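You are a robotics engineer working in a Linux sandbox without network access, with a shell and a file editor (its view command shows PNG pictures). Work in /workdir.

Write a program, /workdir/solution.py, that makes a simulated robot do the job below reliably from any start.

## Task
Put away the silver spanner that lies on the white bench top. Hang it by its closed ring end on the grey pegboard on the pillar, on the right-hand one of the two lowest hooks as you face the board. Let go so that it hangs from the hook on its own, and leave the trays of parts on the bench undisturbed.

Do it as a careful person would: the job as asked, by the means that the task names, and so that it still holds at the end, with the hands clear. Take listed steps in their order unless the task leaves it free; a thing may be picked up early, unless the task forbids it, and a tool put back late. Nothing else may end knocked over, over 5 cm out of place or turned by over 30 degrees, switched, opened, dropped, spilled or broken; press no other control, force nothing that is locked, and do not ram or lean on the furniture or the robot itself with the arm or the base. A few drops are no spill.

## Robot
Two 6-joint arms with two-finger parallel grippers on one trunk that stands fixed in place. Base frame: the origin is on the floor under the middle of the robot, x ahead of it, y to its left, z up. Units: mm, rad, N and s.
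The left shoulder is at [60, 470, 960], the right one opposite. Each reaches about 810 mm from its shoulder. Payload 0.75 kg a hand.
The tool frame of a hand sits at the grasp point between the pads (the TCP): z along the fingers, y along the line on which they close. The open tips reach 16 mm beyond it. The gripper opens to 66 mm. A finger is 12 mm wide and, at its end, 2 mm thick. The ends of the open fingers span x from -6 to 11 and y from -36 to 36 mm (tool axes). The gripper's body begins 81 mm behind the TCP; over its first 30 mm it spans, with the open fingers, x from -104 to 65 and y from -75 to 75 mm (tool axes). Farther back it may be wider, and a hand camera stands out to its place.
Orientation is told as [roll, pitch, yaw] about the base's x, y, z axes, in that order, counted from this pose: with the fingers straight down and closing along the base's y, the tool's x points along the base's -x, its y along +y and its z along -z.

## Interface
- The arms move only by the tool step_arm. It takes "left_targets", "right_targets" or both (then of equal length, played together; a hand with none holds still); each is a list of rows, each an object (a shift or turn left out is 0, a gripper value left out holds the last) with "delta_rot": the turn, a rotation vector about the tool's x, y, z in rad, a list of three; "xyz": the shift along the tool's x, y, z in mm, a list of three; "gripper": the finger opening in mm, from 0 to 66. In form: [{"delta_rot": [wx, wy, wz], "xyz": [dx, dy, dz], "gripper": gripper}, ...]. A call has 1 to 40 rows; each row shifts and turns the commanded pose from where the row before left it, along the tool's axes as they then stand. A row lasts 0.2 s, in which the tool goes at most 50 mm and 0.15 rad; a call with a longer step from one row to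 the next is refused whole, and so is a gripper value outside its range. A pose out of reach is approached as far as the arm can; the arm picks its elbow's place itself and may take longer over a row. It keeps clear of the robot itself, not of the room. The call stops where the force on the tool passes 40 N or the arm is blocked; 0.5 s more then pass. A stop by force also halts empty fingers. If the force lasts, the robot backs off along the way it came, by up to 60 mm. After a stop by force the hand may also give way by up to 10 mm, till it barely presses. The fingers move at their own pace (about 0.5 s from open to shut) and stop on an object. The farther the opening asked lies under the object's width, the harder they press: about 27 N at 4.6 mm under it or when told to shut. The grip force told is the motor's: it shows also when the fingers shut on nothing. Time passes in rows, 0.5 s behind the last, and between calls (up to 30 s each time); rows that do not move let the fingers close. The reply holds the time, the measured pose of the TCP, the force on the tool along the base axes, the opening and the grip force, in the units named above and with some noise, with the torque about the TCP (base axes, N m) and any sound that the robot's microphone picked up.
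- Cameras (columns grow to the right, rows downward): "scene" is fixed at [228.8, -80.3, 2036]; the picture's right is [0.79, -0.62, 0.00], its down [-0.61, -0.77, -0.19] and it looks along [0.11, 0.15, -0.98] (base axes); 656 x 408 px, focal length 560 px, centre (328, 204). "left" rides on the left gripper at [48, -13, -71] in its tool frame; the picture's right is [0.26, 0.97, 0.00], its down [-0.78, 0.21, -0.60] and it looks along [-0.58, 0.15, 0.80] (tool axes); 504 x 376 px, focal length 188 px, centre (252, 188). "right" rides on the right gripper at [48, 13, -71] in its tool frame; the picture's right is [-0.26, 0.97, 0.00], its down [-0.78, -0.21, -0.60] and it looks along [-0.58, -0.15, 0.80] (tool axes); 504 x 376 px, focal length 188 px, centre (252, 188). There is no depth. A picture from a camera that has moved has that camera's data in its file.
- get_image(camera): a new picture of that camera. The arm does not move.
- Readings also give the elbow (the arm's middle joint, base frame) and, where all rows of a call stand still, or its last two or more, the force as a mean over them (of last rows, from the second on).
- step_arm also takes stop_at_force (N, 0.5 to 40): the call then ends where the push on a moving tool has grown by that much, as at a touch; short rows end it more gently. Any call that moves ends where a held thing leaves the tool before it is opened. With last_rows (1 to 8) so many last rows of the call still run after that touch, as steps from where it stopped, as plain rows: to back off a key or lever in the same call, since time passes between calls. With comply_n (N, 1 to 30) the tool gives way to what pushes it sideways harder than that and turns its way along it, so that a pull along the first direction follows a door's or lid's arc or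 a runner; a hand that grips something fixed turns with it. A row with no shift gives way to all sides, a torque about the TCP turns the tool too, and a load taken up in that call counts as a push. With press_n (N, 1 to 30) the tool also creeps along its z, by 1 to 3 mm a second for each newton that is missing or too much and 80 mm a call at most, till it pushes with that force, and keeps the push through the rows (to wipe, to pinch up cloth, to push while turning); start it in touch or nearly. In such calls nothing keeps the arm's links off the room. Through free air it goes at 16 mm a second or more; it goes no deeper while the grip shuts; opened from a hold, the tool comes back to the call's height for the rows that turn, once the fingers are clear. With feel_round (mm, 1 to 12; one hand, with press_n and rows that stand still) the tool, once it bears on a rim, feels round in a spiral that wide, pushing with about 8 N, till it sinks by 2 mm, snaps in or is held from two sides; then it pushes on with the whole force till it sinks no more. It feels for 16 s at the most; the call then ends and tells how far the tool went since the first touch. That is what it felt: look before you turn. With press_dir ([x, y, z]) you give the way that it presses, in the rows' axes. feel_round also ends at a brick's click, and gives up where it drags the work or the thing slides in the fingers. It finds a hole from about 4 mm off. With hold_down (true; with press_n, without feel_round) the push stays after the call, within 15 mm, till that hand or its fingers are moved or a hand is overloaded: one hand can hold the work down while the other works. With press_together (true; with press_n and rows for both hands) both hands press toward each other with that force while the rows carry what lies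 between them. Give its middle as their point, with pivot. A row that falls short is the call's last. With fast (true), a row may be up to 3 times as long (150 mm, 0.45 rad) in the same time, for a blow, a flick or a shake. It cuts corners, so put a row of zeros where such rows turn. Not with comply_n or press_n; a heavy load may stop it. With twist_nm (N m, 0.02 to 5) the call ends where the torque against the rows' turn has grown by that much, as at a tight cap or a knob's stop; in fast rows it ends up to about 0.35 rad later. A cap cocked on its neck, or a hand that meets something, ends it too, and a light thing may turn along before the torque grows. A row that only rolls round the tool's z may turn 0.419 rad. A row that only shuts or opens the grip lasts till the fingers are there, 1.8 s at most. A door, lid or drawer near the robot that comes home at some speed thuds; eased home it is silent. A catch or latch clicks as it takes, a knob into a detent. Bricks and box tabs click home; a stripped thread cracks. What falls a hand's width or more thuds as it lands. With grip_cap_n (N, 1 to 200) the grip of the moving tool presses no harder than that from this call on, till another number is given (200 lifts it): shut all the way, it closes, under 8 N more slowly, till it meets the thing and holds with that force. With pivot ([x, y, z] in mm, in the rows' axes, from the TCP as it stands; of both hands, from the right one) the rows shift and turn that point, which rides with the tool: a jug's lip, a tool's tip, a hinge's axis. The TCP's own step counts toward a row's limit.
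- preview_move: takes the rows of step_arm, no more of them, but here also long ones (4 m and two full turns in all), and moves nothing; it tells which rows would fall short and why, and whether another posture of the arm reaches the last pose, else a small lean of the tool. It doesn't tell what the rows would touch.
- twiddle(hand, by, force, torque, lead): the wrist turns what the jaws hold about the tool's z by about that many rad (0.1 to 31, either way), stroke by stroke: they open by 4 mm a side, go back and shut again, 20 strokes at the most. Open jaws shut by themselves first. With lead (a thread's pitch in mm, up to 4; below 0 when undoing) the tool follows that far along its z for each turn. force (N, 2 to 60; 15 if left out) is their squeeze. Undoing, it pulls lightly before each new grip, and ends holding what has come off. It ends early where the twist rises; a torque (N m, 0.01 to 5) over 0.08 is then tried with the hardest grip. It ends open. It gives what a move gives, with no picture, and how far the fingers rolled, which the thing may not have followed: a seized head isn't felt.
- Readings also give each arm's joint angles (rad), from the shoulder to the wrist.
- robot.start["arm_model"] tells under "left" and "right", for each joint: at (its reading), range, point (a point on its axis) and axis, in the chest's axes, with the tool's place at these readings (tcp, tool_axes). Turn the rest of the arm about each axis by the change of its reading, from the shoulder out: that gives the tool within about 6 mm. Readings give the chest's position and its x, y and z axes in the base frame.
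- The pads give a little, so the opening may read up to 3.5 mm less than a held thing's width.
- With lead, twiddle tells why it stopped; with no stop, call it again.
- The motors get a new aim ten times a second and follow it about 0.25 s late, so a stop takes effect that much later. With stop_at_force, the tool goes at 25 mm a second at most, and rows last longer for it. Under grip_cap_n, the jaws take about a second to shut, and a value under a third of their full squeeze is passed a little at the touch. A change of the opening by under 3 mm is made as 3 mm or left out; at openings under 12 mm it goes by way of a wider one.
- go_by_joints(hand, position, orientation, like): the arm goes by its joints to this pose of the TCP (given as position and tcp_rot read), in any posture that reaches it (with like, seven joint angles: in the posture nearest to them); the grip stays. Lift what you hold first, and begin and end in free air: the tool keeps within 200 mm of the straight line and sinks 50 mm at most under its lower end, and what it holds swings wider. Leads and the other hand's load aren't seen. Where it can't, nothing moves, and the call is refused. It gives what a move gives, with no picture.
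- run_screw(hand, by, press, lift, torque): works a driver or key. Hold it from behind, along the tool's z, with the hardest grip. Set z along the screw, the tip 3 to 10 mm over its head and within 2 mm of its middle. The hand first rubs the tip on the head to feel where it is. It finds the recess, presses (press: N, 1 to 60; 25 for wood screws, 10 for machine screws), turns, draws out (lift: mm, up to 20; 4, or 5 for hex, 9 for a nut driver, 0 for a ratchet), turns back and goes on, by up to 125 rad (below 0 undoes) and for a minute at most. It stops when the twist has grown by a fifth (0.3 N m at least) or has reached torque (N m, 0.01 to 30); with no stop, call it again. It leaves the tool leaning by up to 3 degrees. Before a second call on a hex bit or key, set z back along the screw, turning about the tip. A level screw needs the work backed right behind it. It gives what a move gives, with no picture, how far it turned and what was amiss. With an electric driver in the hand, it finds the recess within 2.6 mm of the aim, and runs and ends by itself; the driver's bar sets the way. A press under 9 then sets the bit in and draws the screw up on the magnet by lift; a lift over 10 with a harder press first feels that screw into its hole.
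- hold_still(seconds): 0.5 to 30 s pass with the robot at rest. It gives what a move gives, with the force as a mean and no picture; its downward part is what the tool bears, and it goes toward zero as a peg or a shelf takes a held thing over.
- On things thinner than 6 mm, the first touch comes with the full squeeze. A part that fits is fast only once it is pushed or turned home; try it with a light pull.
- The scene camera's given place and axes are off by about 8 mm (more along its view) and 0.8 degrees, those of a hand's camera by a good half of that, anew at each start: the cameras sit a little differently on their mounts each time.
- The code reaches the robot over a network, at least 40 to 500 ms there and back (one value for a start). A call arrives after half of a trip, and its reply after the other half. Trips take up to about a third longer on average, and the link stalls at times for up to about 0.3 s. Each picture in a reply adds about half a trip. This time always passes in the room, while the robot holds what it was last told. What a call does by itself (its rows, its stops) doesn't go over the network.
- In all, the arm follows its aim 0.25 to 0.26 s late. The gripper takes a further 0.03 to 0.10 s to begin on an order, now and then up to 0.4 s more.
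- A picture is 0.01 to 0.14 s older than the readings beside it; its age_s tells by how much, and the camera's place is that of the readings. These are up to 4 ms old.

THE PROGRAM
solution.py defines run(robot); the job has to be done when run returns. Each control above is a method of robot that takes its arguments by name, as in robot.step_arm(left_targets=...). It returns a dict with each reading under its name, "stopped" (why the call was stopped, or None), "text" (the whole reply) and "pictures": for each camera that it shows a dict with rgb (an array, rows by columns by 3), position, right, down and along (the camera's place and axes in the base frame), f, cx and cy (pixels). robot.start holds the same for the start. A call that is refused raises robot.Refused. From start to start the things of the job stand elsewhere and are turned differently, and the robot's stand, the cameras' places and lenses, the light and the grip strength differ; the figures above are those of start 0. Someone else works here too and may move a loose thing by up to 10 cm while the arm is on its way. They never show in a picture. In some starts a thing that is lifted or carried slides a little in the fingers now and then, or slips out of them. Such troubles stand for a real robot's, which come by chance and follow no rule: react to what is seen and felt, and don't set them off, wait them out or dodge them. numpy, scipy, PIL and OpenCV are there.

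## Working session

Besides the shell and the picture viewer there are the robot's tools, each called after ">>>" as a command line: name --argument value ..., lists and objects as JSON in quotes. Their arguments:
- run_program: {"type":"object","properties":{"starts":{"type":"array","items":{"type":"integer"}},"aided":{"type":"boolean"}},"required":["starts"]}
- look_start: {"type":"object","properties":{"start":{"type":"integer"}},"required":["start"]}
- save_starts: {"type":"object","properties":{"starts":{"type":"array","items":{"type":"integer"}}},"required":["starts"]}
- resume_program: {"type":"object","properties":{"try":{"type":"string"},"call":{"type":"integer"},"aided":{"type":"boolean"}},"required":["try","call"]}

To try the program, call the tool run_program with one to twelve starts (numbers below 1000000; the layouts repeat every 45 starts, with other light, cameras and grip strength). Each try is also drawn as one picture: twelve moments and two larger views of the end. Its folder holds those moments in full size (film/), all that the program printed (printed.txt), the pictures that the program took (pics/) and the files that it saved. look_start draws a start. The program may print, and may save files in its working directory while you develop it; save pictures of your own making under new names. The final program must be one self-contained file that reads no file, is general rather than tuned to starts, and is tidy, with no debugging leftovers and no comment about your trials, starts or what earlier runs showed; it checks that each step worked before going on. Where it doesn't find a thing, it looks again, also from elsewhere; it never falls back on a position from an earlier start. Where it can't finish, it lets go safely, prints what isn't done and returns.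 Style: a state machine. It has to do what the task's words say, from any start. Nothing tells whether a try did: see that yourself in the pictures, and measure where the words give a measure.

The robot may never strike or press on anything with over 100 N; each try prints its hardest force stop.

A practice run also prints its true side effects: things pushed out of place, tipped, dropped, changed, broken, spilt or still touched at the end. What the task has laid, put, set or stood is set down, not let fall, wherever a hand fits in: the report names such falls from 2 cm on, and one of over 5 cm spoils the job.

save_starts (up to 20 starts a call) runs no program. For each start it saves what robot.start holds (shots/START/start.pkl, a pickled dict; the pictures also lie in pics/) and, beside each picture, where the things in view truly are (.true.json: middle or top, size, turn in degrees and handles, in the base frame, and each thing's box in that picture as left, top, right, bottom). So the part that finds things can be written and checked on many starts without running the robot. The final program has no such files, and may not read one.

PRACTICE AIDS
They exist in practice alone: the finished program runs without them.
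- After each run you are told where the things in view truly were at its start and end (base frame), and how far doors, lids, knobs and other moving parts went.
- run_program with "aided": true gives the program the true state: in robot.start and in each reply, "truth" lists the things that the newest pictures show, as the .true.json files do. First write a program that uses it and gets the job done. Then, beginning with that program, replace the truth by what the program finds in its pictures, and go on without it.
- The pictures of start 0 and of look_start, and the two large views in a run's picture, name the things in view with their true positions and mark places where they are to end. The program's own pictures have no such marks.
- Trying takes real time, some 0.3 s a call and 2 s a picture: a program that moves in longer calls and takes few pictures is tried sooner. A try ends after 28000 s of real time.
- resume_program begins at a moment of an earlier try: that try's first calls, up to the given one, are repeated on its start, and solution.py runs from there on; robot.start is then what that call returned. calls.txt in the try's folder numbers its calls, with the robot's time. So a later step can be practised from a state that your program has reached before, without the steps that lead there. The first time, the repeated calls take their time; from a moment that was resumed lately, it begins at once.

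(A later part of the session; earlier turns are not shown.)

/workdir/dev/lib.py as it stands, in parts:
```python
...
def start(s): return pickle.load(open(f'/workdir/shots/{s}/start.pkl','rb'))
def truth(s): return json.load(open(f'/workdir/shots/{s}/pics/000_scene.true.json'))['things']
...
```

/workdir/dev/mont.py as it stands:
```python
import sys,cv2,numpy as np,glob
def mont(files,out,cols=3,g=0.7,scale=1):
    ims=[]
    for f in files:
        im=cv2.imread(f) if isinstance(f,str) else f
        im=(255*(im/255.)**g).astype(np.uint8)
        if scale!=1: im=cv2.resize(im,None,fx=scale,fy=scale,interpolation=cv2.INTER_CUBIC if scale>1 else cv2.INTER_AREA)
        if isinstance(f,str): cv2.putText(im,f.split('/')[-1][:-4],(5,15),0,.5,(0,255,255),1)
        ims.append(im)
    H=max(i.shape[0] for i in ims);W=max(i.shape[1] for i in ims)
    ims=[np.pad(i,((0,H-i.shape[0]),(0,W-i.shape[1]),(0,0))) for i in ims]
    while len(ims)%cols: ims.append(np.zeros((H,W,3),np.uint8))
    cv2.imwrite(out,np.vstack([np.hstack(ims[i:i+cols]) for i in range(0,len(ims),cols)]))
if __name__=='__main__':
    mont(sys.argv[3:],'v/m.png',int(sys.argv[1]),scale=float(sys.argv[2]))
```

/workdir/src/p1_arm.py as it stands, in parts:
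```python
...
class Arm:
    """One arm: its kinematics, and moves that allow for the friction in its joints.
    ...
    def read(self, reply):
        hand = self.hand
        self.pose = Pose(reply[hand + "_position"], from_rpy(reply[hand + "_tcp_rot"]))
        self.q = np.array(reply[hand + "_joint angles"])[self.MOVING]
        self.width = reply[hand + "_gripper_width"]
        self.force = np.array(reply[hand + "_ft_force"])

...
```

```bash
cd /workdir; cat src/p2_vision.py; cat dev/lib.py dev/devlog.py
```

```text
# ---------------------------------------------------------------- pictures and outlines

class View:
    """A picture with the pose of its camera (axes: right, down, along)."""

    def __init__(self, picture, camera=None):
        self.rgb = picture["rgb"]
        self.f, self.centre = picture["f"], np.array([picture["cx"], picture["cy"]])
        axes = np.column_stack([picture["right"], picture["down"], picture["along"]])
        self.camera = camera or Pose(picture["position"], Rotation.from_matrix(axes).as_matrix())
        self.fields = {}

    def pixels(self, points, camera=None):
        camera = camera or self.camera
        local = (points - camera.p) @ camera.R
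        return self.centre + self.f * local[..., :2] / np.maximum(local[..., 2:], 1.0)

    def rays(self, pixels):
        local = (pixels - self.centre) / self.f
        return np.column_stack([local, np.ones(len(local))]) @ self.camera.R.T

    def shows(self, points, margin=3):
        at = self.pixels(points)
        return np.all((at > margin) & (at < 2 * self.centre - margin), axis=-1)

    def flattened(self, plane, u, v):
        """The picture as it lies on a plane, sampled at these x and y of the plane."""
        points = plane @ np.stack([*np.meshgrid(u, v), np.zeros((len(v), len(u)))], axis=-1)
        at = (self.pixels(points) - 0.5).astype(np.float32)
        image = cv2.remap(self.rgb, at[..., 0], at[..., 1], cv2.INTER_CUBIC, borderMode=cv2.BORDER_REPLICATE)
        return image, self.shows(points)

    def match(self, outline, blur, camera=None):
        """For each piece of an outline, how well the picture has an edge along it (-1 to 1)."""
        if blur not in self.fields:
            self.fields[blur] = edge_field(self.rgb, blur)
        a, b = self.pixels(outline[0], camera), self.pixels(outline[1], camera)
        at = ((a + b) / 2 - 0.5).T[::-1]
        c, s = (ndimage.map_coordinates(part, at, order=1) for part in self.fields[blur])
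        twice = 2 * np.arctan2(b[:, 1] - a[:, 1], b[:, 0] - a[:, 0])
        return -(c * np.cos(twice) + s * np.sin(twice))


def edge_field(rgb, blur):
    """Direction of the edges, as cosine and sine of twice the gradient's angle.

    Scaled by the contrast round about, since chrome may be lighter or darker than its background.
    """
    image = cv2.GaussianBlur(np.sqrt(rgb.astype(np.float32) + 10), (0, 0), 0.6)
    gx, gy = cv2.Scharr(image, -1, 1, 0) / 32, cv2.Scharr(image, -1, 0, 1) / 32
    xx, yy, xy = (cv2.GaussianBlur((a * b).mean(axis=2), (0, 0), blur) for a, b in ((gx, gx), (gy, gy), (gx, gy)))
    scale = 0.5 * (xx + yy) + 0.5 * cv2.GaussianBlur(xx + yy, (0, 0), 2.5 * blur + 1) + 0.004
    return 0.75 * (xx - yy) / scale, 1.5 * xy / scale


def pieces(*lines, step=2.0):
    """Cut polylines into short pieces: an array of their starts and one of their ends."""
    starts, ends = [], []
    for line in map(np.array, lines):
        way = np.r_[0, np.cumsum(np.linalg.norm(np.diff(line, axis=0), axis=1))]
        even = np.linspace(0, way[-1], max(2, round(way[-1] / step) + 1))
        points = np.column_stack([np.interp(even, way, part) for part in line.T])
        starts.append(points[:-1])
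        ends.append(points[1:])
    return np.array([np.vstack(starts), np.vstack(ends)])


def arc(x, radius, begin=0, end=360, z=0.0):
    angle = np.linspace(begin, end, 37) * DEG
    return np.column_stack([x + radius * np.cos(angle), radius * np.sin(angle), np.full(37, z)])


def climb(score, start, steps):
    """The nearest maximum of a score, and its value."""
    simplex = np.vstack([start, start + np.diag(steps)])
    best = minimize(lambda x: -score(x), start, method="Nelder-Mead",
                    options={"initial_simplex": simplex, "xatol": 0.03, "fatol": 1e-4, "maxfev": 90 * len(start)})
    return best.x, -best.fun


# The ends of the open fingers as the hand's camera sees them, in the tool frame.
FINGER_EDGES = np.concatenate([
    pieces(np.array([[-9.0, 33, -18], [-4.7, 33, 16], [4.7, 33.4, 16], [7.6, 47, -7]]) * [1, side, 1], step=1.5)
    for side in (1, -1)], axis=1)


def mount_shift(views, mount):
    """How far a hand's camera sits from its given mount, by where it sees the open fingers."""
    def score(shift, blur):
        camera = mount.shifted(shift)
        return np.mean([view.match(FINGER_EDGES, blur, camera).mean() for view in views])

    guess = max(map(np.array, itertools.product(range(-12, 13, 2), range(-12, 13, 2), (-6.0, 0.0, 6.0))),
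                key=lambda shift: score(shift, 2.0))
    for blur in (2.0, 0.8):
        guess, value = climb(lambda shift: score(shift, blur), guess, np.full(3, blur))
    return guess, value


# ---------------------------------------------------------------- the spanner

# Its frame: origin in the middle, x from the ring to the open end, z out of the lettered face.
RING_X, RING_OUTSIDE, RING_BORE, RING_HALF_HEIGHT = -76.0, 10.8, 7.0, 4.0
SHAFT = np.array([[-66, 6.4, 0], [-50, 5.9, 0], [-25, 5.8, 0], [5, 6.1, 0], [35, 6.9, 0], [58, 8.6, 0]])
JAW = Pose([72, 0, 0], turn(Z * 15 * DEG))
SPANNER_SHAFT = pieces(SHAFT, SHAFT * [1, -1, 1], step=3.0)
SPANNER_RING = pieces(arc(RING_X, RING_OUTSIDE), arc(RING_X, RING_BORE))
SPANNER_HEAD = pieces(JAW @ arc(0, 14.6, 30, 330),
                      JAW @ np.array([[13, 6.6, 0], [-1, 6.6, 0], [-5, 3.5, 0], [-6, 0, 0],
                                      [-5, -3.5, 0], [-1, -6.6, 0], [13, -6.6, 0]]))
SPANNER_PARTS = (SPANNER_SHAFT, SPANNER_RING, SPANNER_HEAD)
SPANNER = np.concatenate(SPANNER_PARTS, axis=1)
PART_OF = np.repeat(np.arange(3), [part.shape[1] for part in SPANNER_PARTS])


def spanner_score(views, pose, blur=0.8):
    """How well shaft, ring and open end each show at a pose."""
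    outline = pose @ SPANNER
    total = sum(view.match(outline, blur) for view in views) / len(views)
    return np.bincount(PART_OF, total) / np.bincount(PART_OF)


def spanner_guesses(view, plane, span, grain, headings, count):
    """The poses in a plane, within `span` of its origin, that look most like the spanner."""
    axis = np.arange(-span - 90, span + 90, grain)
    image, shown = view.flattened(plane, axis, axis)
    field = [part * shown for part in edge_field(image, 1.0)]
    half = int(92 / grain) + 1
    best, best_heading = np.full(shown.shape, -1.0), np.zeros(shown.shape)
    for heading in headings:
        a, b = (Pose([0, 0, 0], turn(Z * heading)) @ SPANNER)[..., :2]
        column, row = np.round((a + b) / 2 / grain + half).astype(int).T
        twice = 2 * np.arctan2(*(b - a).T[::-1])
        score = np.zeros(shown.shape)
        for part, weight in zip(field, (np.cos(twice), np.sin(twice))):
            kernel = np.zeros((2 * half + 1, 2 * half + 1), np.float32)
            np.add.at(kernel, (row, column), -weight / len(weight))
            score += cv2.filter2D(part, -1, kernel, borderType=cv2.BORDER_CONSTANT)
        best_heading[score > best] = heading
        best = np.maximum(best, score)
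    peaks = (best == ndimage.maximum_filter(best, int(16 / grain))) & (np.abs(axis) <= span) & (np.abs(axis) <= span)[:, None]
    rows, columns = np.nonzero(peaks)
    return [plane @ Pose([axis[columns[i]], axis[rows[i]], 0], turn(Z * best_heading[rows[i], columns[i]]))
            for i in np.argsort(-best[rows, columns])[:count]]


def fit_spanner(views, guess, plane, depth=10.0, tilt=3 * DEG):
    """Refine a pose; it may leave the plane by about `depth` and `tilt`. Gives pose and part scores."""
    along = unit(guess.p - views[0].camera.p)
    height = (guess.p - plane.p) @ plane.R[:, 2]
    slope = along @ plane.R[:, 2]

    def pose(x):
        return Pose(guess.p + guess.R[:, :2] @ x[:2] + along * x[2], guess.R @ turn(np.r_[0, x[3:]] / 80))

    def score(x, blur):
        stray = ((height + slope * x[2]) / depth) ** 2 + (x[3] / 80 / tilt) ** 2
        return spanner_score(views, pose(x), blur).mean() - 0.006 * stray

    x = np.zeros(5)
    for blur in (1.6, 0.8):
        x, _ = climb(lambda x: score(x, blur), x, blur * np.array([2, 1, 4, 2, 1]))
    return pose(x), spanner_score(views, pose(x))


def find_spanner(view, plane, span, grain, both_ways=True, headings=np.arange(0, 360, 3) * DEG, count=4, **leeway):
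    """Fits of the spanner in a plane, the best first."""
    fits = []
    for guess in spanner_guesses(view, plane, span, grain, headings, count):
        for flip in (0, np.pi)[:1 + both_ways]:
            fits.append(fit_spanner([view], guess @ Pose([0, 0, 0], turn(Z * flip)), plane, **leeway))
    return sorted(fits, key=lambda fit: -fit[1].sum())


import pickle,json,glob,time,sys
for _f in sorted(glob.glob('/workdir/src/p[0-3]*.py')): exec(open(_f).read())
np.set_printoptions(suppress=True,precision=2,linewidth=200)
def start(s): return pickle.load(open(f'/workdir/shots/{s}/start.pkl','rb'))
def truth(s): return json.load(open(f'/workdir/shots/{s}/pics/000_scene.true.json'))['things']
def log(run): return pickle.load(open(f'/workdir/runs/{run}/log.pkl','rb'))
def draw(view,outlines,centre=None,size=None,zoom=3,camera=None,g=.7,text=''):
    im=(255*(view.rgb[:,:,::-1]/255.)**g).astype(np.uint8)
    if centre is None: centre=view.centre; size=2*view.centre
    size=np.broadcast_to(size,2)
    o=np.array(centre)-size/2
    M=np.array([[zoom,0,-zoom*(o[0]-.5)-.5],[0,zoom,-zoom*(o[1]-.5)-.5]])
    im=cv2.warpAffine(im,M,tuple((size*zoom).astype(int)),flags=cv2.INTER_CUBIC)
    for k,ol in enumerate(outlines):
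        pts=(ol[0]+ol[1])/2 if ol.ndim==3 else ol
        for q in (view.pixels(pts,camera)-o)*zoom:
            if np.abs(q).max()<5000: cv2.circle(im,(int(q[0]),int(q[1])),1 if zoom>1.5 else 0,[(0,0,255),(0,255,255),(255,128,0)][k%3],-1)
    cv2.putText(im,text,(3,14),0,.45,(255,0,255),1)
    return im
def sheet(ims,cols,out='/workdir/v/m.png'):
    H=max(i.shape[0] for i in ims);W=max(i.shape[1] for i in ims)
    ims=[np.pad(i,((0,H-i.shape[0]),(0,W-i.shape[1]),(0,0))) for i in ims]
    while len(ims)%cols: ims.append(np.zeros((H,W,3),np.uint8))
    cv2.imwrite(out,np.vstack([np.hstack(ims[i:i+cols]) for i in range(0,len(ims),cols)]))
import pickle
np.set_printoptions(linewidth=200,suppress=True,precision=2)
LOG=[]
def keep(tag,**k): LOG.append(dict(tag=tag,**k))
def savelog(): pickle.dump(LOG,open('log.pkl','wb'))
_follow=Arm.follow
def _f(self,path,learn=True):
    _follow(self,path,learn)
    g=self.forward(path[-1])
    print('  mv',self.hand[0],len(path),g.p.round(),'err',(self.pose.p-g.p).round(1),(turn_vector(self.pose.R@g.R.T)/DEG).round(1),'q',self.q.round(2),'lag',((self.q-self.aim)*1000).round(),'F',self.force.round())
Arm.follow=_f
```

```bash
cd /workdir; cat dev/ex3.py dev/grid0.py dev/an2.py; nproc; free -g
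```

```text
CAM={'left':(np.array([48.,-13,-71]),np.array([0.257,0.966,0]),np.array([-0.576,0.154,0.803])),
     'right':(np.array([48.,13,-71]),np.array([-0.255,0.967,0]),np.array([-0.576,-0.151,0.803]))}
def plan_grasp(arm,c,u):
    best=None
    for sg,psi,t,rho in itertools.product((1,-1),range(-45,46,5),range(0,41,5),(-4,0,4)):
        x=turn(Z*psi*DEG)@(sg*u)
        R=frame(-Z,x)@turn(-Y*t*DEG)@turn(X*rho*DEG)
        g=Pose(c-R@np.array([11*min(1,t/10),0,16])*[1,1,1],R)
        q=arm.inverse(g)
        if q is None: continue
        cost=(max(0,1.15-q[2])/0.1)**2+(psi/18)**2+(t/16)**2+(rho/5)**2+(q[5]/1.5)**2
        if best is None or cost<best[0]: best=(cost,g,q,sg,psi,t,rho)
    print('grasp',round(best[0],1),best[2],best[3:])
    return best[1]
def run(robot):
    try: run2(robot)
    except Trouble as e: print('TROUBLE',e)
    savelog()
def run2(robot):
    st=robot.start; L=Arm(robot,'left'); Rr=Arm(robot,'right')
    things={t['name']:t for t in st['truth']}
    hook=np.array(things['bottom right pegboard hook']['top']); sp=things['spanner']
    def pic(arm,tag):
        r=robot.get_image(camera=arm.hand)
        for t in r['truth']: things[t['name']]=t
        keep(tag,hand=arm.hand,pic=r['pictures'][arm.hand],q=arm.q,p=arm.pose.p,R=arm.pose.R,truth=r['truth'],hook=hook,width=arm.width)
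        s=things['spanner']; print(tag,s['centre'],s['yaw'],s['tilt'],arm.width)
    c=np.array(sp['centre'])
    def look(c,dist):
        d=unit((c-Rr.shoulder)*[1,1,0]); best=None
        for t in range(0,60,5):
            z=d*np.sin(t*DEG)-Z*np.cos(t*DEG); R=frame(z,-d); p=c-R@(CAM['right'][0]+dist*unit([-0.25,-.1,1]))
            q=Rr.inverse(Pose(p,R))
            if q is not None and q[2]>1.15: return q
    for dist in (340,210):
        Rr.swing(look(c,dist)); pic(Rr,f'look{dist}'); c=np.array(things['spanner']['centre'])
    a=things['spanner']['yaw']*DEG; u=np.array([np.cos(a),np.sin(a),0])
    g=plan_grasp(Rr,c*[1,1,0]+20*u+800*Z,u)
    Rr.swing(Rr.inverse(g.shifted(Z*60))); Rr.move(g.shifted(Z*60),within=3); pic(Rr,'pre')
    Rr.grip(50)
    Rr.move(g.shifted(Z*20),speed=8,within=2); pic(Rr,'pre20')
    for dz in (10,5,0,-5,-10,-15):
        Rr.move(g.shifted(Z*dz),speed=5,learn=False)
        if Rr.pose.p[2]-g.p[2]-dz>5: break
    pic(Rr,'down')
    Rr.grip(0); pic(Rr,'shut')
    Rr.move(g.shifted(Z*40),speed=8,learn=False); pic(Rr,'up40')
    Rr.move(g.shifted(Z*150-X*50)); pic(Rr,'up150')
    # board views
    L.move(Pose([min(300,hook[0]-150),470,1180],L.pose.R))
    L.swing(L.inverse(Pose(hook+[-200,200,-30],frame(X,Z))))
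    for d,yaw,pitch,roll in [((-130,80,-20),0,-25,0),((-100,0,20),0,25,0),((-100,0,0),-30,-10,0),((-100,40,-40),15,-20,0),((-110,40,0),0,0,40),((-110,40,0),0,0,-40),((-100,0,-40),0,-20,0)]:
        R=turn(Z*yaw*DEG)@turn(Y*pitch*DEG)@frame(X,Z)@turn(Z*roll*DEG)
        L.move(Pose(hook+d,R)); pic(L,'board')
    pic(Rr,'end')
import sys; sys.path.insert(0,'dev')
from base import *
import json
from scipy.spatial import cKDTree
from scipy.optimize import least_squares
from scipy import ndimage as ndi
np.set_printoptions(linewidth=200,suppress=True)
def load(f):
    p={k:(np.array(v) if isinstance(v,list) else v) for k,v in json.load(open(f[:-4]+'.json')).items()}
    p['rgb']=cv2.imread(f)[:,:,::-1].copy(); return p
def blobs(rgb):
    g=np.log(cv2.cvtColor(rgb,cv2.COLOR_RGB2GRAY).astype(np.float32)+8)
    best=[]
    for s in (1.2,2.0,3.2):
        b=cv2.GaussianBlur(g,(0,0),s)
        xx=cv2.Sobel(b,-1,2,0)/4;yy=cv2.Sobel(b,-1,0,2)/4;xy=cv2.Sobel(b,-1,1,1)/4
        lo=(xx+yy)/2-np.sqrt((xx-yy)**2/4+xy**2)
        best.append(np.sqrt(np.maximum(lo,0)*np.maximum(xx+yy-lo,0))*s*s)
    r=cv2.GaussianBlur(np.max(best,0),(0,0),1.0)
    v,u=np.nonzero((r==ndi.maximum_filter(r,7))&(r>0.05))
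    k=(u>2)&(v>2)&(u<g.shape[1]-3)&(v<g.shape[0]-3);u=u[k];v=v[k]
    du=(r[v,u+1]-r[v,u-1])/(2*(2*r[v,u]-r[v,u+1]-r[v,u-1])+1e-9); dv=(r[v+1,u]-r[v-1,u])/(2*(2*r[v,u]-r[v+1,u]-r[v-1,u])+1e-9)
    return np.c_[u+du+.5,v+dv+.5]
def rays(p,uv):
    return ((uv[:,:1]-p['cx'])*p['right']+(uv[:,1:]-p['cy'])*p['down'])/p['f']+p['along']
def lattice(p):
    uv=blobs(p['rgb']); d=rays(p,uv); k=d[:,0]>0.25*np.linalg.norm(d,axis=1); uv=uv[k]; d=d[k]
    w=d[:,1:]/d[:,:1]; T=cKDTree(w); TU=cKDTree(uv)
    G=np.array([(i,j) for i in(-1,0,1) for j in(-1,0,1)],float)
    best=None;used=np.zeros(len(w),bool)
    for i in range(len(w)):
        if used[i]: continue
        dd,nn=T.query(w[i],5); s=np.median(dd[1:])
        e,m=T.query(w[i]+s*G)
        if e.max()>0.3*s: continue
        idx=G.copy(); 
        for rad in (2,3,4,6,9,13,20,20):
            H,_=cv2.findHomography(idx,uv[m])
            if H is None: break
            A=np.array([(a,b) for a in range(-rad,rad+1) for b in range(-rad,rad+1)],float)
            q=cv2.perspectiveTransform(A[None],H)[0]
            e,m=TU.query(q); ok=e<2.0; idx=A[ok]; m=m[ok]
            if ok.sum()<8: break
            lab=np.zeros((2*rad+1,)*2,int); ii=(idx+rad).astype(int); lab[ii[:,0],ii[:,1]]=1
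            nb=ndi.convolve(lab,np.ones((3,3),int),mode='constant'); ok=nb[ii[:,0],ii[:,1]]>=4
            idx=idx[ok];m=m[ok]
            if len(m)<8: break
        else:
            used[m]=True
            n=len(set(m))
            if n>0.95*len(m) and (best is None or n>len(best[0])): best=(idx,uv[m])
    return best
def cam_of(p): return np.array(p['position'],float),np.column_stack([p['right'],p['down'],p['along']])
def pj(c,R,X,p):
    d=(X-c)@R; return d[...,:2]/d[...,2:]*p['f']+[p['cx'],p['cy']]
def pnp(p,idx,uv,pitch=25.):
    X=np.c_[np.zeros(len(idx)),idx*pitch]; c,R=cam_of(p); R=Rot.from_matrix(R).as_matrix()
    f=lambda x:(pj(x[:3],rotv(x[3:])@R,X,p)-uv).ravel()
    s=least_squares(f,np.r_[-200,X[:,1].mean(),X[:,2].mean(),0,0,0],loss='soft_l1',f_scale=.5)
    return s.x[:3],rotv(s.x[3:])@R,s.x[3:],np.sqrt(np.mean(s.fun**2))
if __name__=='__main__':
    import glob
    out={}
    for run,hook in(('runs/004_start0',[429,141,1227]),('runs/005_start1',[429,91,1227])):
        for f in sorted(glob.glob(run+'/pics/*left.png'))[1:]:
            p=load(f); b=lattice(p)
            if b is None: print(f,None); continue
            c,R,w,rms=pnp(p,*b)
            o=p['position']-c-hook
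            print(f[-12:],len(b[0]),round(rms,2),'rot',np.degrees(w).round(1),'cam-hook',(p['position']-hook).round(),'origin-hook',o.round(1),'mod',((o[1:]+12.5)%25-12.5).round(1),b[0].min(0),b[0].max(0))
            out[f]=(b,c,R)
    pickle.dump(out,open('dev/grid0.pkl','wb'))
import sys; sys.path.insert(0,'dev')
import grid0 as G, pickle, numpy as np
exec(open('src/p0_head.py').read()+open('src/p1_arm.py').read())
class Rb: pass
for run,s in (('007_start28',28),('008_start0',0),('008_start11',11),('008_start19',19)):
    rb=Rb(); rb.start=pickle.load(open(f'shots/{s}/start.pkl','rb')); A=Arm(rb,'left')
    obs=[]
    for e in pickle.load(open(f'runs/{run}/log.pkl','rb')):
        if e['tag']!='board': continue
        p=e['pic']; idx,uv=G.lattice(p)
        Xs=np.c_[np.zeros(len(idx)),idx*25.]; c,R=G.cam_of(p); R=Rotation.from_matrix(R).as_matrix()
        d=G.rays(p,uv); d=d/d[:,:1]; M=np.zeros((2*len(d),3)); M[0::2,0]=-d[:,1];M[1::2,0]=-d[:,2];M[0::2,1]=1;M[1::2,2]=1
        c0=np.linalg.lstsq(M,Xs[:,1:].ravel(),rcond=None)[0]
        r=least_squares(lambda x:(G.pj(x[:3],turn(x[3:]/200)@R,Xs,p)-uv).ravel(),np.r_[c0,0,0,0],loss='soft_l1',f_scale=.5)
        root=e['hook']+[54,0,14.5]; dc=r.x[:3]+root-c; dc[1:]=(dc[1:]+12.5)%25-12.5
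        w=r.x[3:]/200
        obs.append((e['q'],Pose(e['p'],e['R']),c,dc,w))
        print(s,len(idx),'dcam',dc.round(1),'rot base',(w/DEG).round(1),'tool',(e['R'].T@w/DEG).round(1))
    def f(x):
        out=[]
        for q,P,c,dc,w in obs:
            T=A.forward(q+x[:6]*DEG)@A.forward(q).inverse()
            out+=list((T@(c+P.R@x[6:9])-c-dc))+list((turn_vector(T.R)+P.R@x[9:12]*DEG-w)/DEG*3)
        return np.r_[out,x[:6]/3,x[6:9]/4,x[9:]/.5]
    r=least_squares(f,np.zeros(12)); print(' fit dq',r.x[:6].round(1),'mount',r.x[6:].round(1),'rms',np.sqrt(np.mean(r.fun**2)).round(2))
2
               total        used        free      shared  buff/cache   available
Mem:               3           0           3           0           0           3
Swap:              0           0           0
```

View /workdir/start0/pics/000_scene.png

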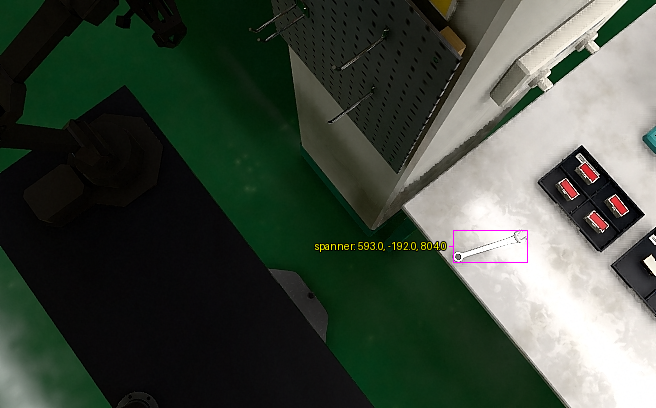

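```bash
cd /workdir; ls runs/008_start0 runs/008_start0/pics | head -70; python3 dev/mont.py 4 0.9 $(ls runs/008_start0/pics/*.png | tail -16)
```

```text
runs/008_start0:
calls.txt
film
film.png
log.pkl
pics
printed.txt
solution.py

runs/008_start0/pics:
000_left.json
000_left.png
000_right.json
000_right.png
000_scene.json
000_scene.png
002_right.json
002_right.png
005_right.json
005_right.png
011_right.json
011_right.png
018_right.json
018_right.png
026_right.json
026_right.png
028_right.json
028_right.png
031_right.json
031_right.png
033_right.json
033_right.png
040_left.json
040_left.png
043_left.json
043_left.png
045_left.json
045_left.png
048_left.json
048_left.png
051_left.json
051_left.png
054_left.json
054_left.png
056_left.json
056_left.png
058_right.json
058_right.png
```

View /workdir/v/m.png

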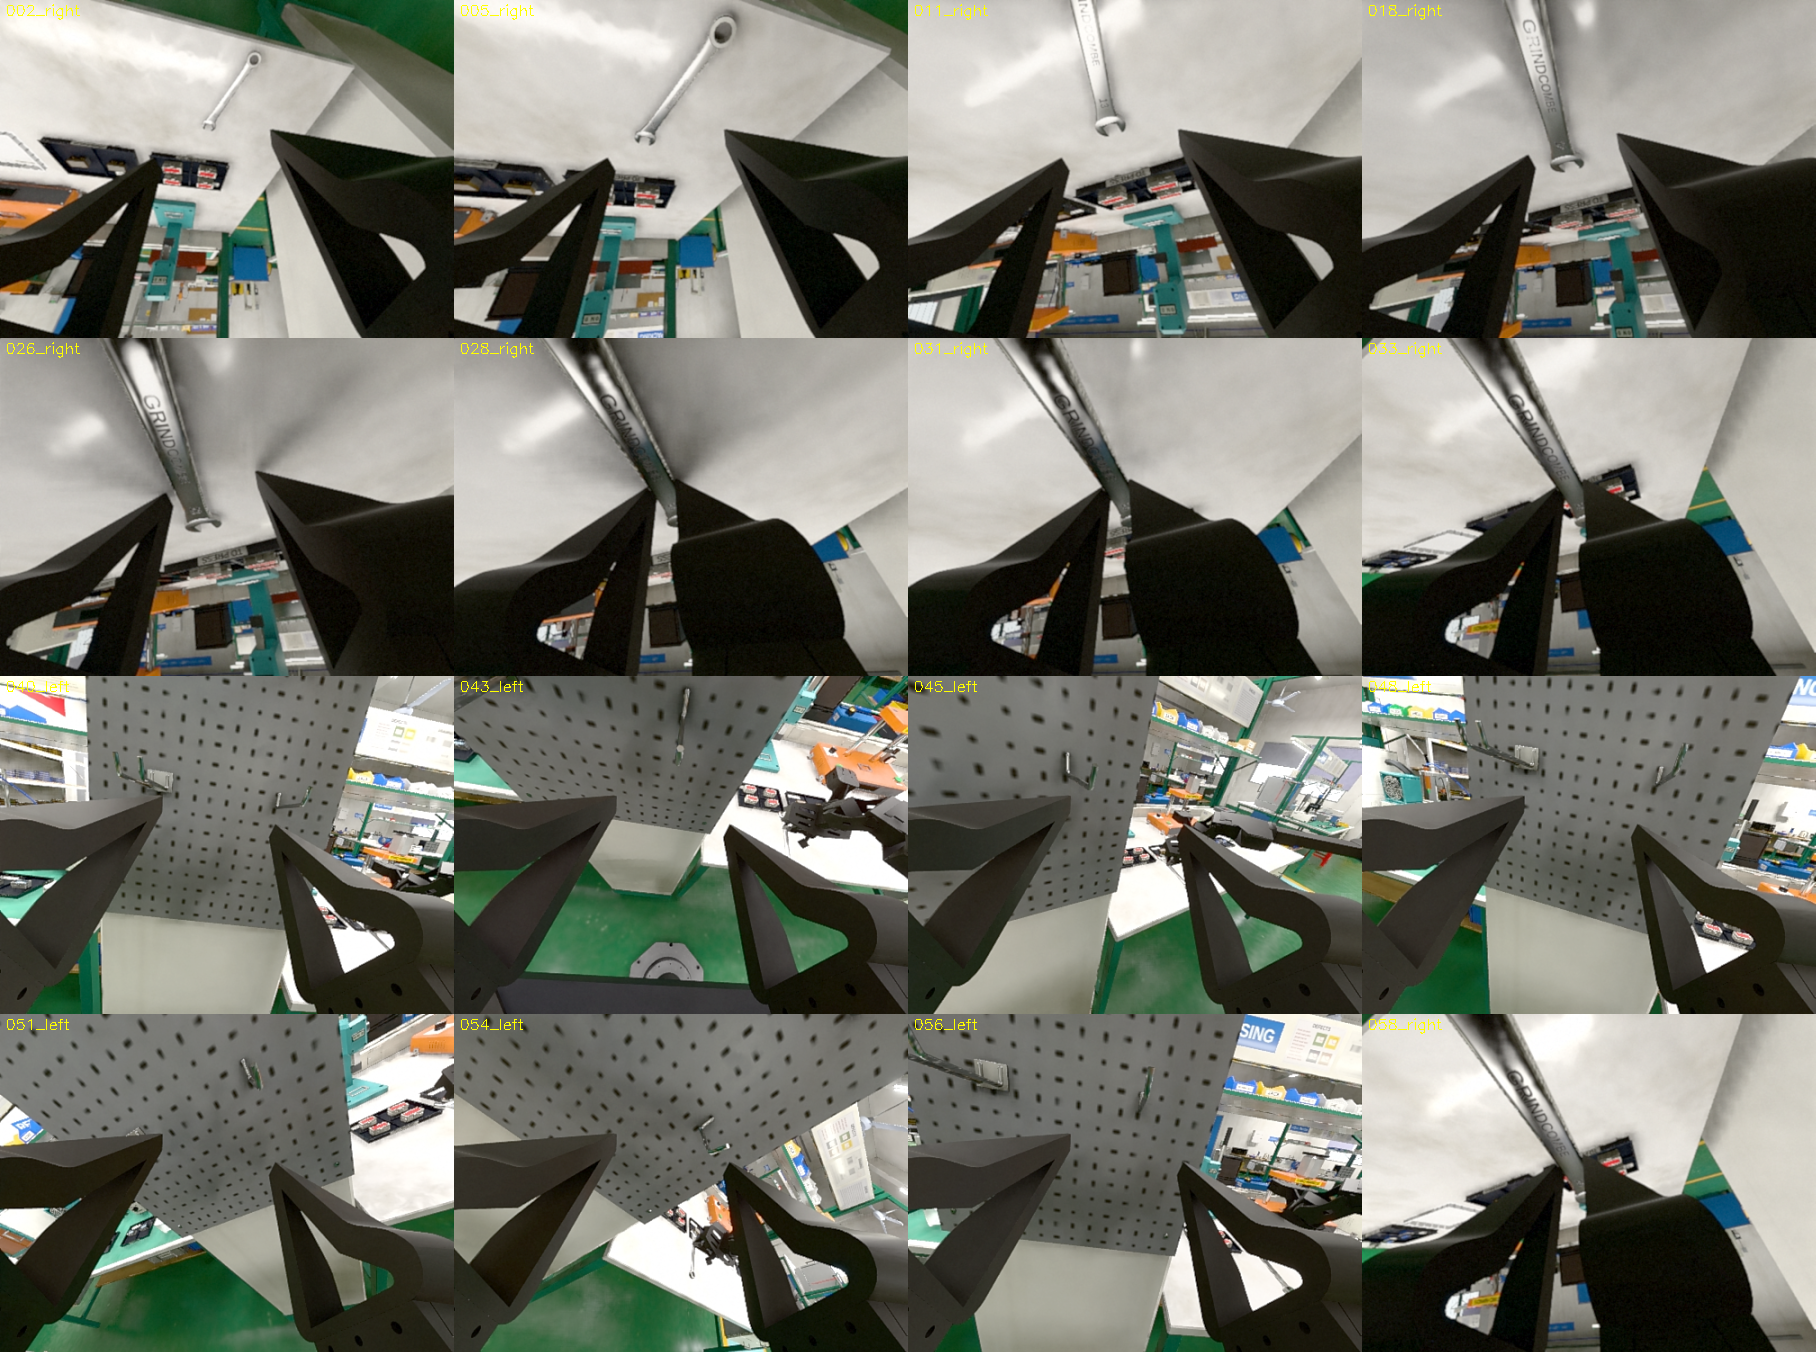

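```bash
cd /workdir; cat > dev/lay.py <<'E'
exec(open('dev/lib.py').read())
class Rb: pass
rb=Rb(); rb.start=start(0); A=Arm(rb,'left'); print(A.low,A.high,A.reach,A.fore,A.upper,A.shoulder,A.side)
A=Arm(rb,'right'); print(A.low,A.high,A.side)
print([k for k in rb.start])
print(rb.start['text'][:1500])
for s in range(30):
    T={t['name']:t for t in truth(s)}
    h=[t for n,t in T.items() if 'hook' in n]
    sp=T.get('spanner'); st=start(s)
    print(s,h[0]['top'] if h else None,sp and (sp['centre'],sp['yaw']),np.round(st['left_position']),np.round(st['right_position']),np.round(st['pictures']['scene']['position']))
E
python3 dev/lay.py; cut -c1-200 runs/008_start16/printed.txt | tail -30
```

```text
[-3.05 -1.82  0.03 -3.05 -1.83 -3.05] [3.05 1.22 3.11 3.05 2.2  3.05] 199.80850832734828 300.0377809543325 [ 59.53   0.   299.96] [ 60.  469.9 960.1] -1.0
[-3.05 -1.82  0.03 -3.05 -1.83 -3.05] [3.05 1.22 3.11 3.05 2.2  3.05] 1.0
['stopped', 'text', 't', 'left_position', 'left_tcp_rot', 'left_ft_force', 'left_ft_torque', 'left_gripper_width', 'left_grip_force', 'left_joint angles', 'left_elbow', 'right_position', 'right_tcp_rot', 'right_ft_force', 'right_ft_torque', 'right_gripper_width', 'right_grip_force', 'right_joint angles', 'right_elbow', 'chest position', 'chest axes', 'pictures', 'arm_model']
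t: 0.0
left_position: [300.2, 470.2, 1157.6]
left_tcp_rot: [-0.002, 0.009, -0.002]
left_ft_force: [0.6, 0.4, -0.1]
left_ft_torque: [0.05, 0.08, -0.01]
left_gripper_width: 66.1
left_grip_force: 0.1
left_joint angles: [-0.002, -0.337, 0.0, 1.587, 0.002, 1.901, -0.003]
left_elbow: [17.1, 470.0, 1262.9]
right_position: [300.3, -469.9, 1158.4]
right_tcp_rot: [0.002, 0.005, 0.003]
right_ft_force: [-0.3, 0.5, 0.5]
right_ft_torque: [0.02, 0.01, -0.03]
right_gripper_width: 66.1
right_grip_force: 0.0
right_joint angles: [-0.002, -0.337, 0.0, 1.585, 0.003, 1.901, -0.003]
right_elbow: [16.9, -470.2, 1262.9]
chest position: [-0.0, -0.1, 960.1]
chest axes: [[1.0, 0.0, 0.0], [0.0, 1.0, 0.0], [0.0, 0.0, 1.0]]
0 [429.0, 141.0, 1227.0] ([593.0, -192.0, 804.0], -20.0) [ 300.  470. 1158.] [ 300. -470. 1158.] [ 229.  -80. 2036.]
1 [429.0, 91.0, 1227.0] ([579.0, -403.0, 804.0], -152.0) [ 300.  470. 1158.] [ 300. -470. 1158.] [  30. -109. 2121.]
2 [379.0, 191.0, 1227.0] ([535.0, -173.0, 804.0], 85.0) [ 300.  470. 1158.] [ 300. -470. 1158.] [  56.   27. 2013.]
3 [429.0, 141.0, 1227.0] ([651.0, -341.0, 804.0], 57.0) [ 300.  470. 1158.] [ 301. -470. 1158.] [   4. -163. 2083.]
4 [429.0, 141.0, 1227.0] ([586.0, -263.0, 804.0], 151.0) [ 300.  470. 1158.] [ 300. -470. 1158.] [  22. -130. 2020.]
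5 [379.0, 141.0, 1227.0] ([655.0, -222.0, 804.0], 85.0) [ 300.  470. 1158.] [ 301. -470. 1158.] [ 117.  -41. 2075.]
6 [429.0, 41.0, 1227.0] ([627.0, -312.0, 804.0], 152.0) [ 301.  471. 1158.] [ 301. -470. 1158.] [ 193. -191. 2094.]
7 [429.0, 91.0, 1227.0] ([612.0, -288.0, 804.0], 152.0) [ 301.  470. 1158.] [ 300. -470. 1159.] [ 333. -228. 2086.]
8 [429.0, 41.0, 1227.0] ([614.0, -308.0, 804.0], 116.0) [ 301.  470. 1158.] [ 301. -470. 1159.] [ 424. -224. 2114.]
9 [429.0, 141.0, 1227.0] ([602.0, -368.0, 804.0], -113.0) [ 300.  470. 1158.] [ 300. -470. 1158.] [ 517. -119. 2161.]
10 [379.0, 91.0, 1227.0] ([624.0, -246.0, 804.0], -73.0) [ 300.  470. 1158.] [ 300. -470. 1158.] [ 224.  -25. 2108.]
11 [379.0, 141.0, 1227.0] ([517.0, -197.0, 804.0], 1.0) [ 300.  470. 1158.] [ 301. -470. 1159.] [ -46.  -80. 1956.]
12 [429.0, 141.0, 1227.0] ([671.0, -333.0, 804.0], 155.0) [ 300.  470. 1158.] [ 300. -470. 1159.] [ 538. -104. 2147.]
13 [479.0, 91.0, 1227.0] ([689.0, -262.0, 804.0], 89.0) [ 300.  470. 1158.] [ 301. -470. 1158.] [ 422. -105. 2104.]
14 [429.0, 91.0, 1227.0] ([645.0, -151.0, 804.0], -48.0) [ 300.  470. 1158.] [ 300. -470. 1158.] [ 501. -269. 2013.]
15 [379.0, 141.0, 1227.0] ([597.0, -174.0, 804.0], 74.0) [ 300.  470. 1158.] [ 300. -471. 1158.] [  48. -102. 2018.]
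16 [229.0, 141.0, 1227.0] ([431.0, -112.0, 804.0], 79.0) [ 286.  552. 1158.] [ 301. -470. 1158.] [ -29. -120. 2054.]
17 [379.0, 91.0, 1227.0] ([605.0, -365.0, 804.0], 148.0) [ 300.  470. 1158.] [ 300. -470. 1158.] [ 238. -106. 2166.]
18 [379.0, 191.0, 1227.0] ([584.0, -78.0, 804.0], 142.0) [ 300.  470. 1158.] [ 300. -470. 1158.] [ 283.   32. 2028.]
19 [379.0, 141.0, 1227.0] ([575.0, -91.0, 804.0], 78.0) [ 300.  470. 1158.] [ 301. -470. 1158.] [-174.  -20. 2284.]
20 [429.0, 141.0, 1227.0] ([640.0, -242.0, 804.0], 134.0) [ 300.  470. 1158.] [ 300. -470. 1158.] [ 232.  114. 2083.]
21 [429.0, 141.0, 1227.0] ([533.0, -288.0, 804.0], 99.0) [ 300.  470. 1158.] [ 300. -470. 1158.] [ 440.   -2. 2096.]
22 [379.0, 91.0, 1227.0] ([626.0, -337.0, 804.0], 133.0) [ 300.  470. 1158.] [ 301. -470. 1158.] [  69.  -72. 2129.]
23 [429.0, 91.0, 1227.0] ([597.0, -410.0, 804.0], 138.0) [ 301.  470. 1158.] [ 300. -470. 1159.] [ -38. -120. 2108.]
24 [429.0, 141.0, 1227.0] ([656.0, -267.0, 804.0], -22.0) [ 300.  470. 1158.] [ 301. -470. 1158.] [ 180.  205. 2063.]
25 [379.0, 91.0, 1227.0] ([545.0, -363.0, 804.0], -45.0) [ 300.  470. 1158.] [ 300. -470. 1158.] [  65.   28. 2135.]
26 [429.0, 91.0, 1227.0] ([658.0, -257.0, 804.0], 96.0) [ 300.  470. 1158.] [ 301. -470. 1159.] [  82.  -28. 2068.]
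27 [429.0, 141.0, 1227.0] ([661.0, -307.0, 804.0], 67.0) [ 300.  470. 1158.] [ 300. -470. 1158.] [ 281. -351. 2083.]
28 [429.0, 141.0, 1227.0] ([706.0, -290.0, 804.0], 91.0) [ 301.  470. 1158.] [ 300. -470. 1158.] [ 257.  214. 2114.]
29 [429.0, 141.0, 1227.0] ([691.0, -314.0, 804.0], 68.0) [ 300.  470. 1158.] [ 301. -470. 1158.] [  -2.  -52. 2078.]
  mv r 18 [ 377. -137. 1057.] err [ 1.7 -0.3  3.7] [-0.3 -0.8 -0.2] q [ 0.82  0.29  1.18 -0.02  1.58  0.05] lag [-1.  1.  2. -5. 12.  1.] F [-13. -15.  -9.]
look340 [431.0, -112.0, 804.0] 79.0 1 65.9
  mv r 7 [ 416. -117.  935.] err [2.4 0.4 2.1] [ 0.1 -0.6  0.3] q [ 0.78  0.48  1.3  -0.    1.26  0.01] lag [  4.  -1. -11.  -9.   9.   1.] F [3. 4. 7.]
look210 [431.0, -112.0, 804.0] 79.0 1 65.9
grasp 0.2 [ 0.79  0.79  1.17  0.    1.18 -0.59] (-1, 0, 0, 0)
  mv r 9 [435. -92. 876.] err [-1.  -1.3 -1. ] [-0.5  0.4 -0.3] q [ 0.79  0.71  1.1   0.    1.34 -0.59] lag [-2.  1. -1. -9.  6.  4.] F [-12. -14.   0.]
  mv r 2 [435. -92. 876.] err [ 0.3  0.3 -0.7] [ 0. -0.  0.] q [ 0.79  0.71  1.1  -0.    1.33 -0.59] lag [ -2.  39. -14. -11.  11.   2.] F [ 9.  8. -2.]
pre [431.0, -112.0, 804.0] 79.0 1 65.9
  mv r 9 [435. -92. 836.] err [0.2 0.7 0.7] [ 0.1 -0.2  0. ] q [ 0.79  0.76  1.16  0.    1.22 -0.59] lag [ -0.  -1. -12.  -9.   7.   0.] F [4. 4. 6.]
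pre20 [431.0, -112.0, 804.0] 79.0 1 49.9
  mv r 5 [435. -92. 826.] err [ 0.6 -1.4 -0.7] [-0.1  0.1 -0.2] q [ 0.79  0.78  1.16  0.    1.21 -0.59] lag [  2.   1. -12.  -9.  10.   2.] F [4. 4. 5.]
  mv r 3 [435. -92. 821.] err [-0.7 -2.  -2.8] [-0.1  0.1 -0.3] q [ 0.79  0.78  1.18  0.    1.18 -0.59] lag [-4. -3. -0. -9. -2.  6.] F [6. 5. 4.]
  mv r 2 [435. -92. 816.] err [-0.  -1.6  0.9] [-0.4  0.2 -0.2] q [ 0.79  0.79  1.17 -0.    1.19 -0.59] lag [ -4.  -2.  -4. -11.  17.   4.] F [-18. -19.   4.]
  mv r 3 [435. -92. 811.] err [ 0.7 -1.   5.5] [-0.3  0.2 -0.3] q [ 0.79  0.79  1.17 -0.    1.19 -0.59] lag [ -4.  -9. -19. -11.  26.   6.] F [ 3.  4. 16.]
down [431.0, -112.0, 804.0] 79.0 1 49.3
shut [442.0, -114.0, 804.0] 78.0 1 13.1
  mv r 9 [435. -92. 856.] err [-0.4 -2.1 -7.2] [-0.6  0.4 -0.2] q [ 0.79  0.74  1.14 -0.    1.27 -0.59] lag [ -4.  48.   6. -12.   1.   3.] F [ -2.  -2. -10.]
up40 [432.0, -113.0, 837.0] 79.0 3 13.1
  mv r 9 [385. -92. 966.] err [-0.2  0.8 -4.7] [-0.6  0.4  0. ] q [ 0.86  0.53  1.14 -0.    1.49 -0.52] lag [ -0.  51.  -4. -12.  10.   4.] F [ 1. -2. -9.]
up150 [382.0, -110.0, 950.0] 79.0 4 13.1
TROUBLE the left arm cannot go straight to [ 113.  483. 1176.]
```

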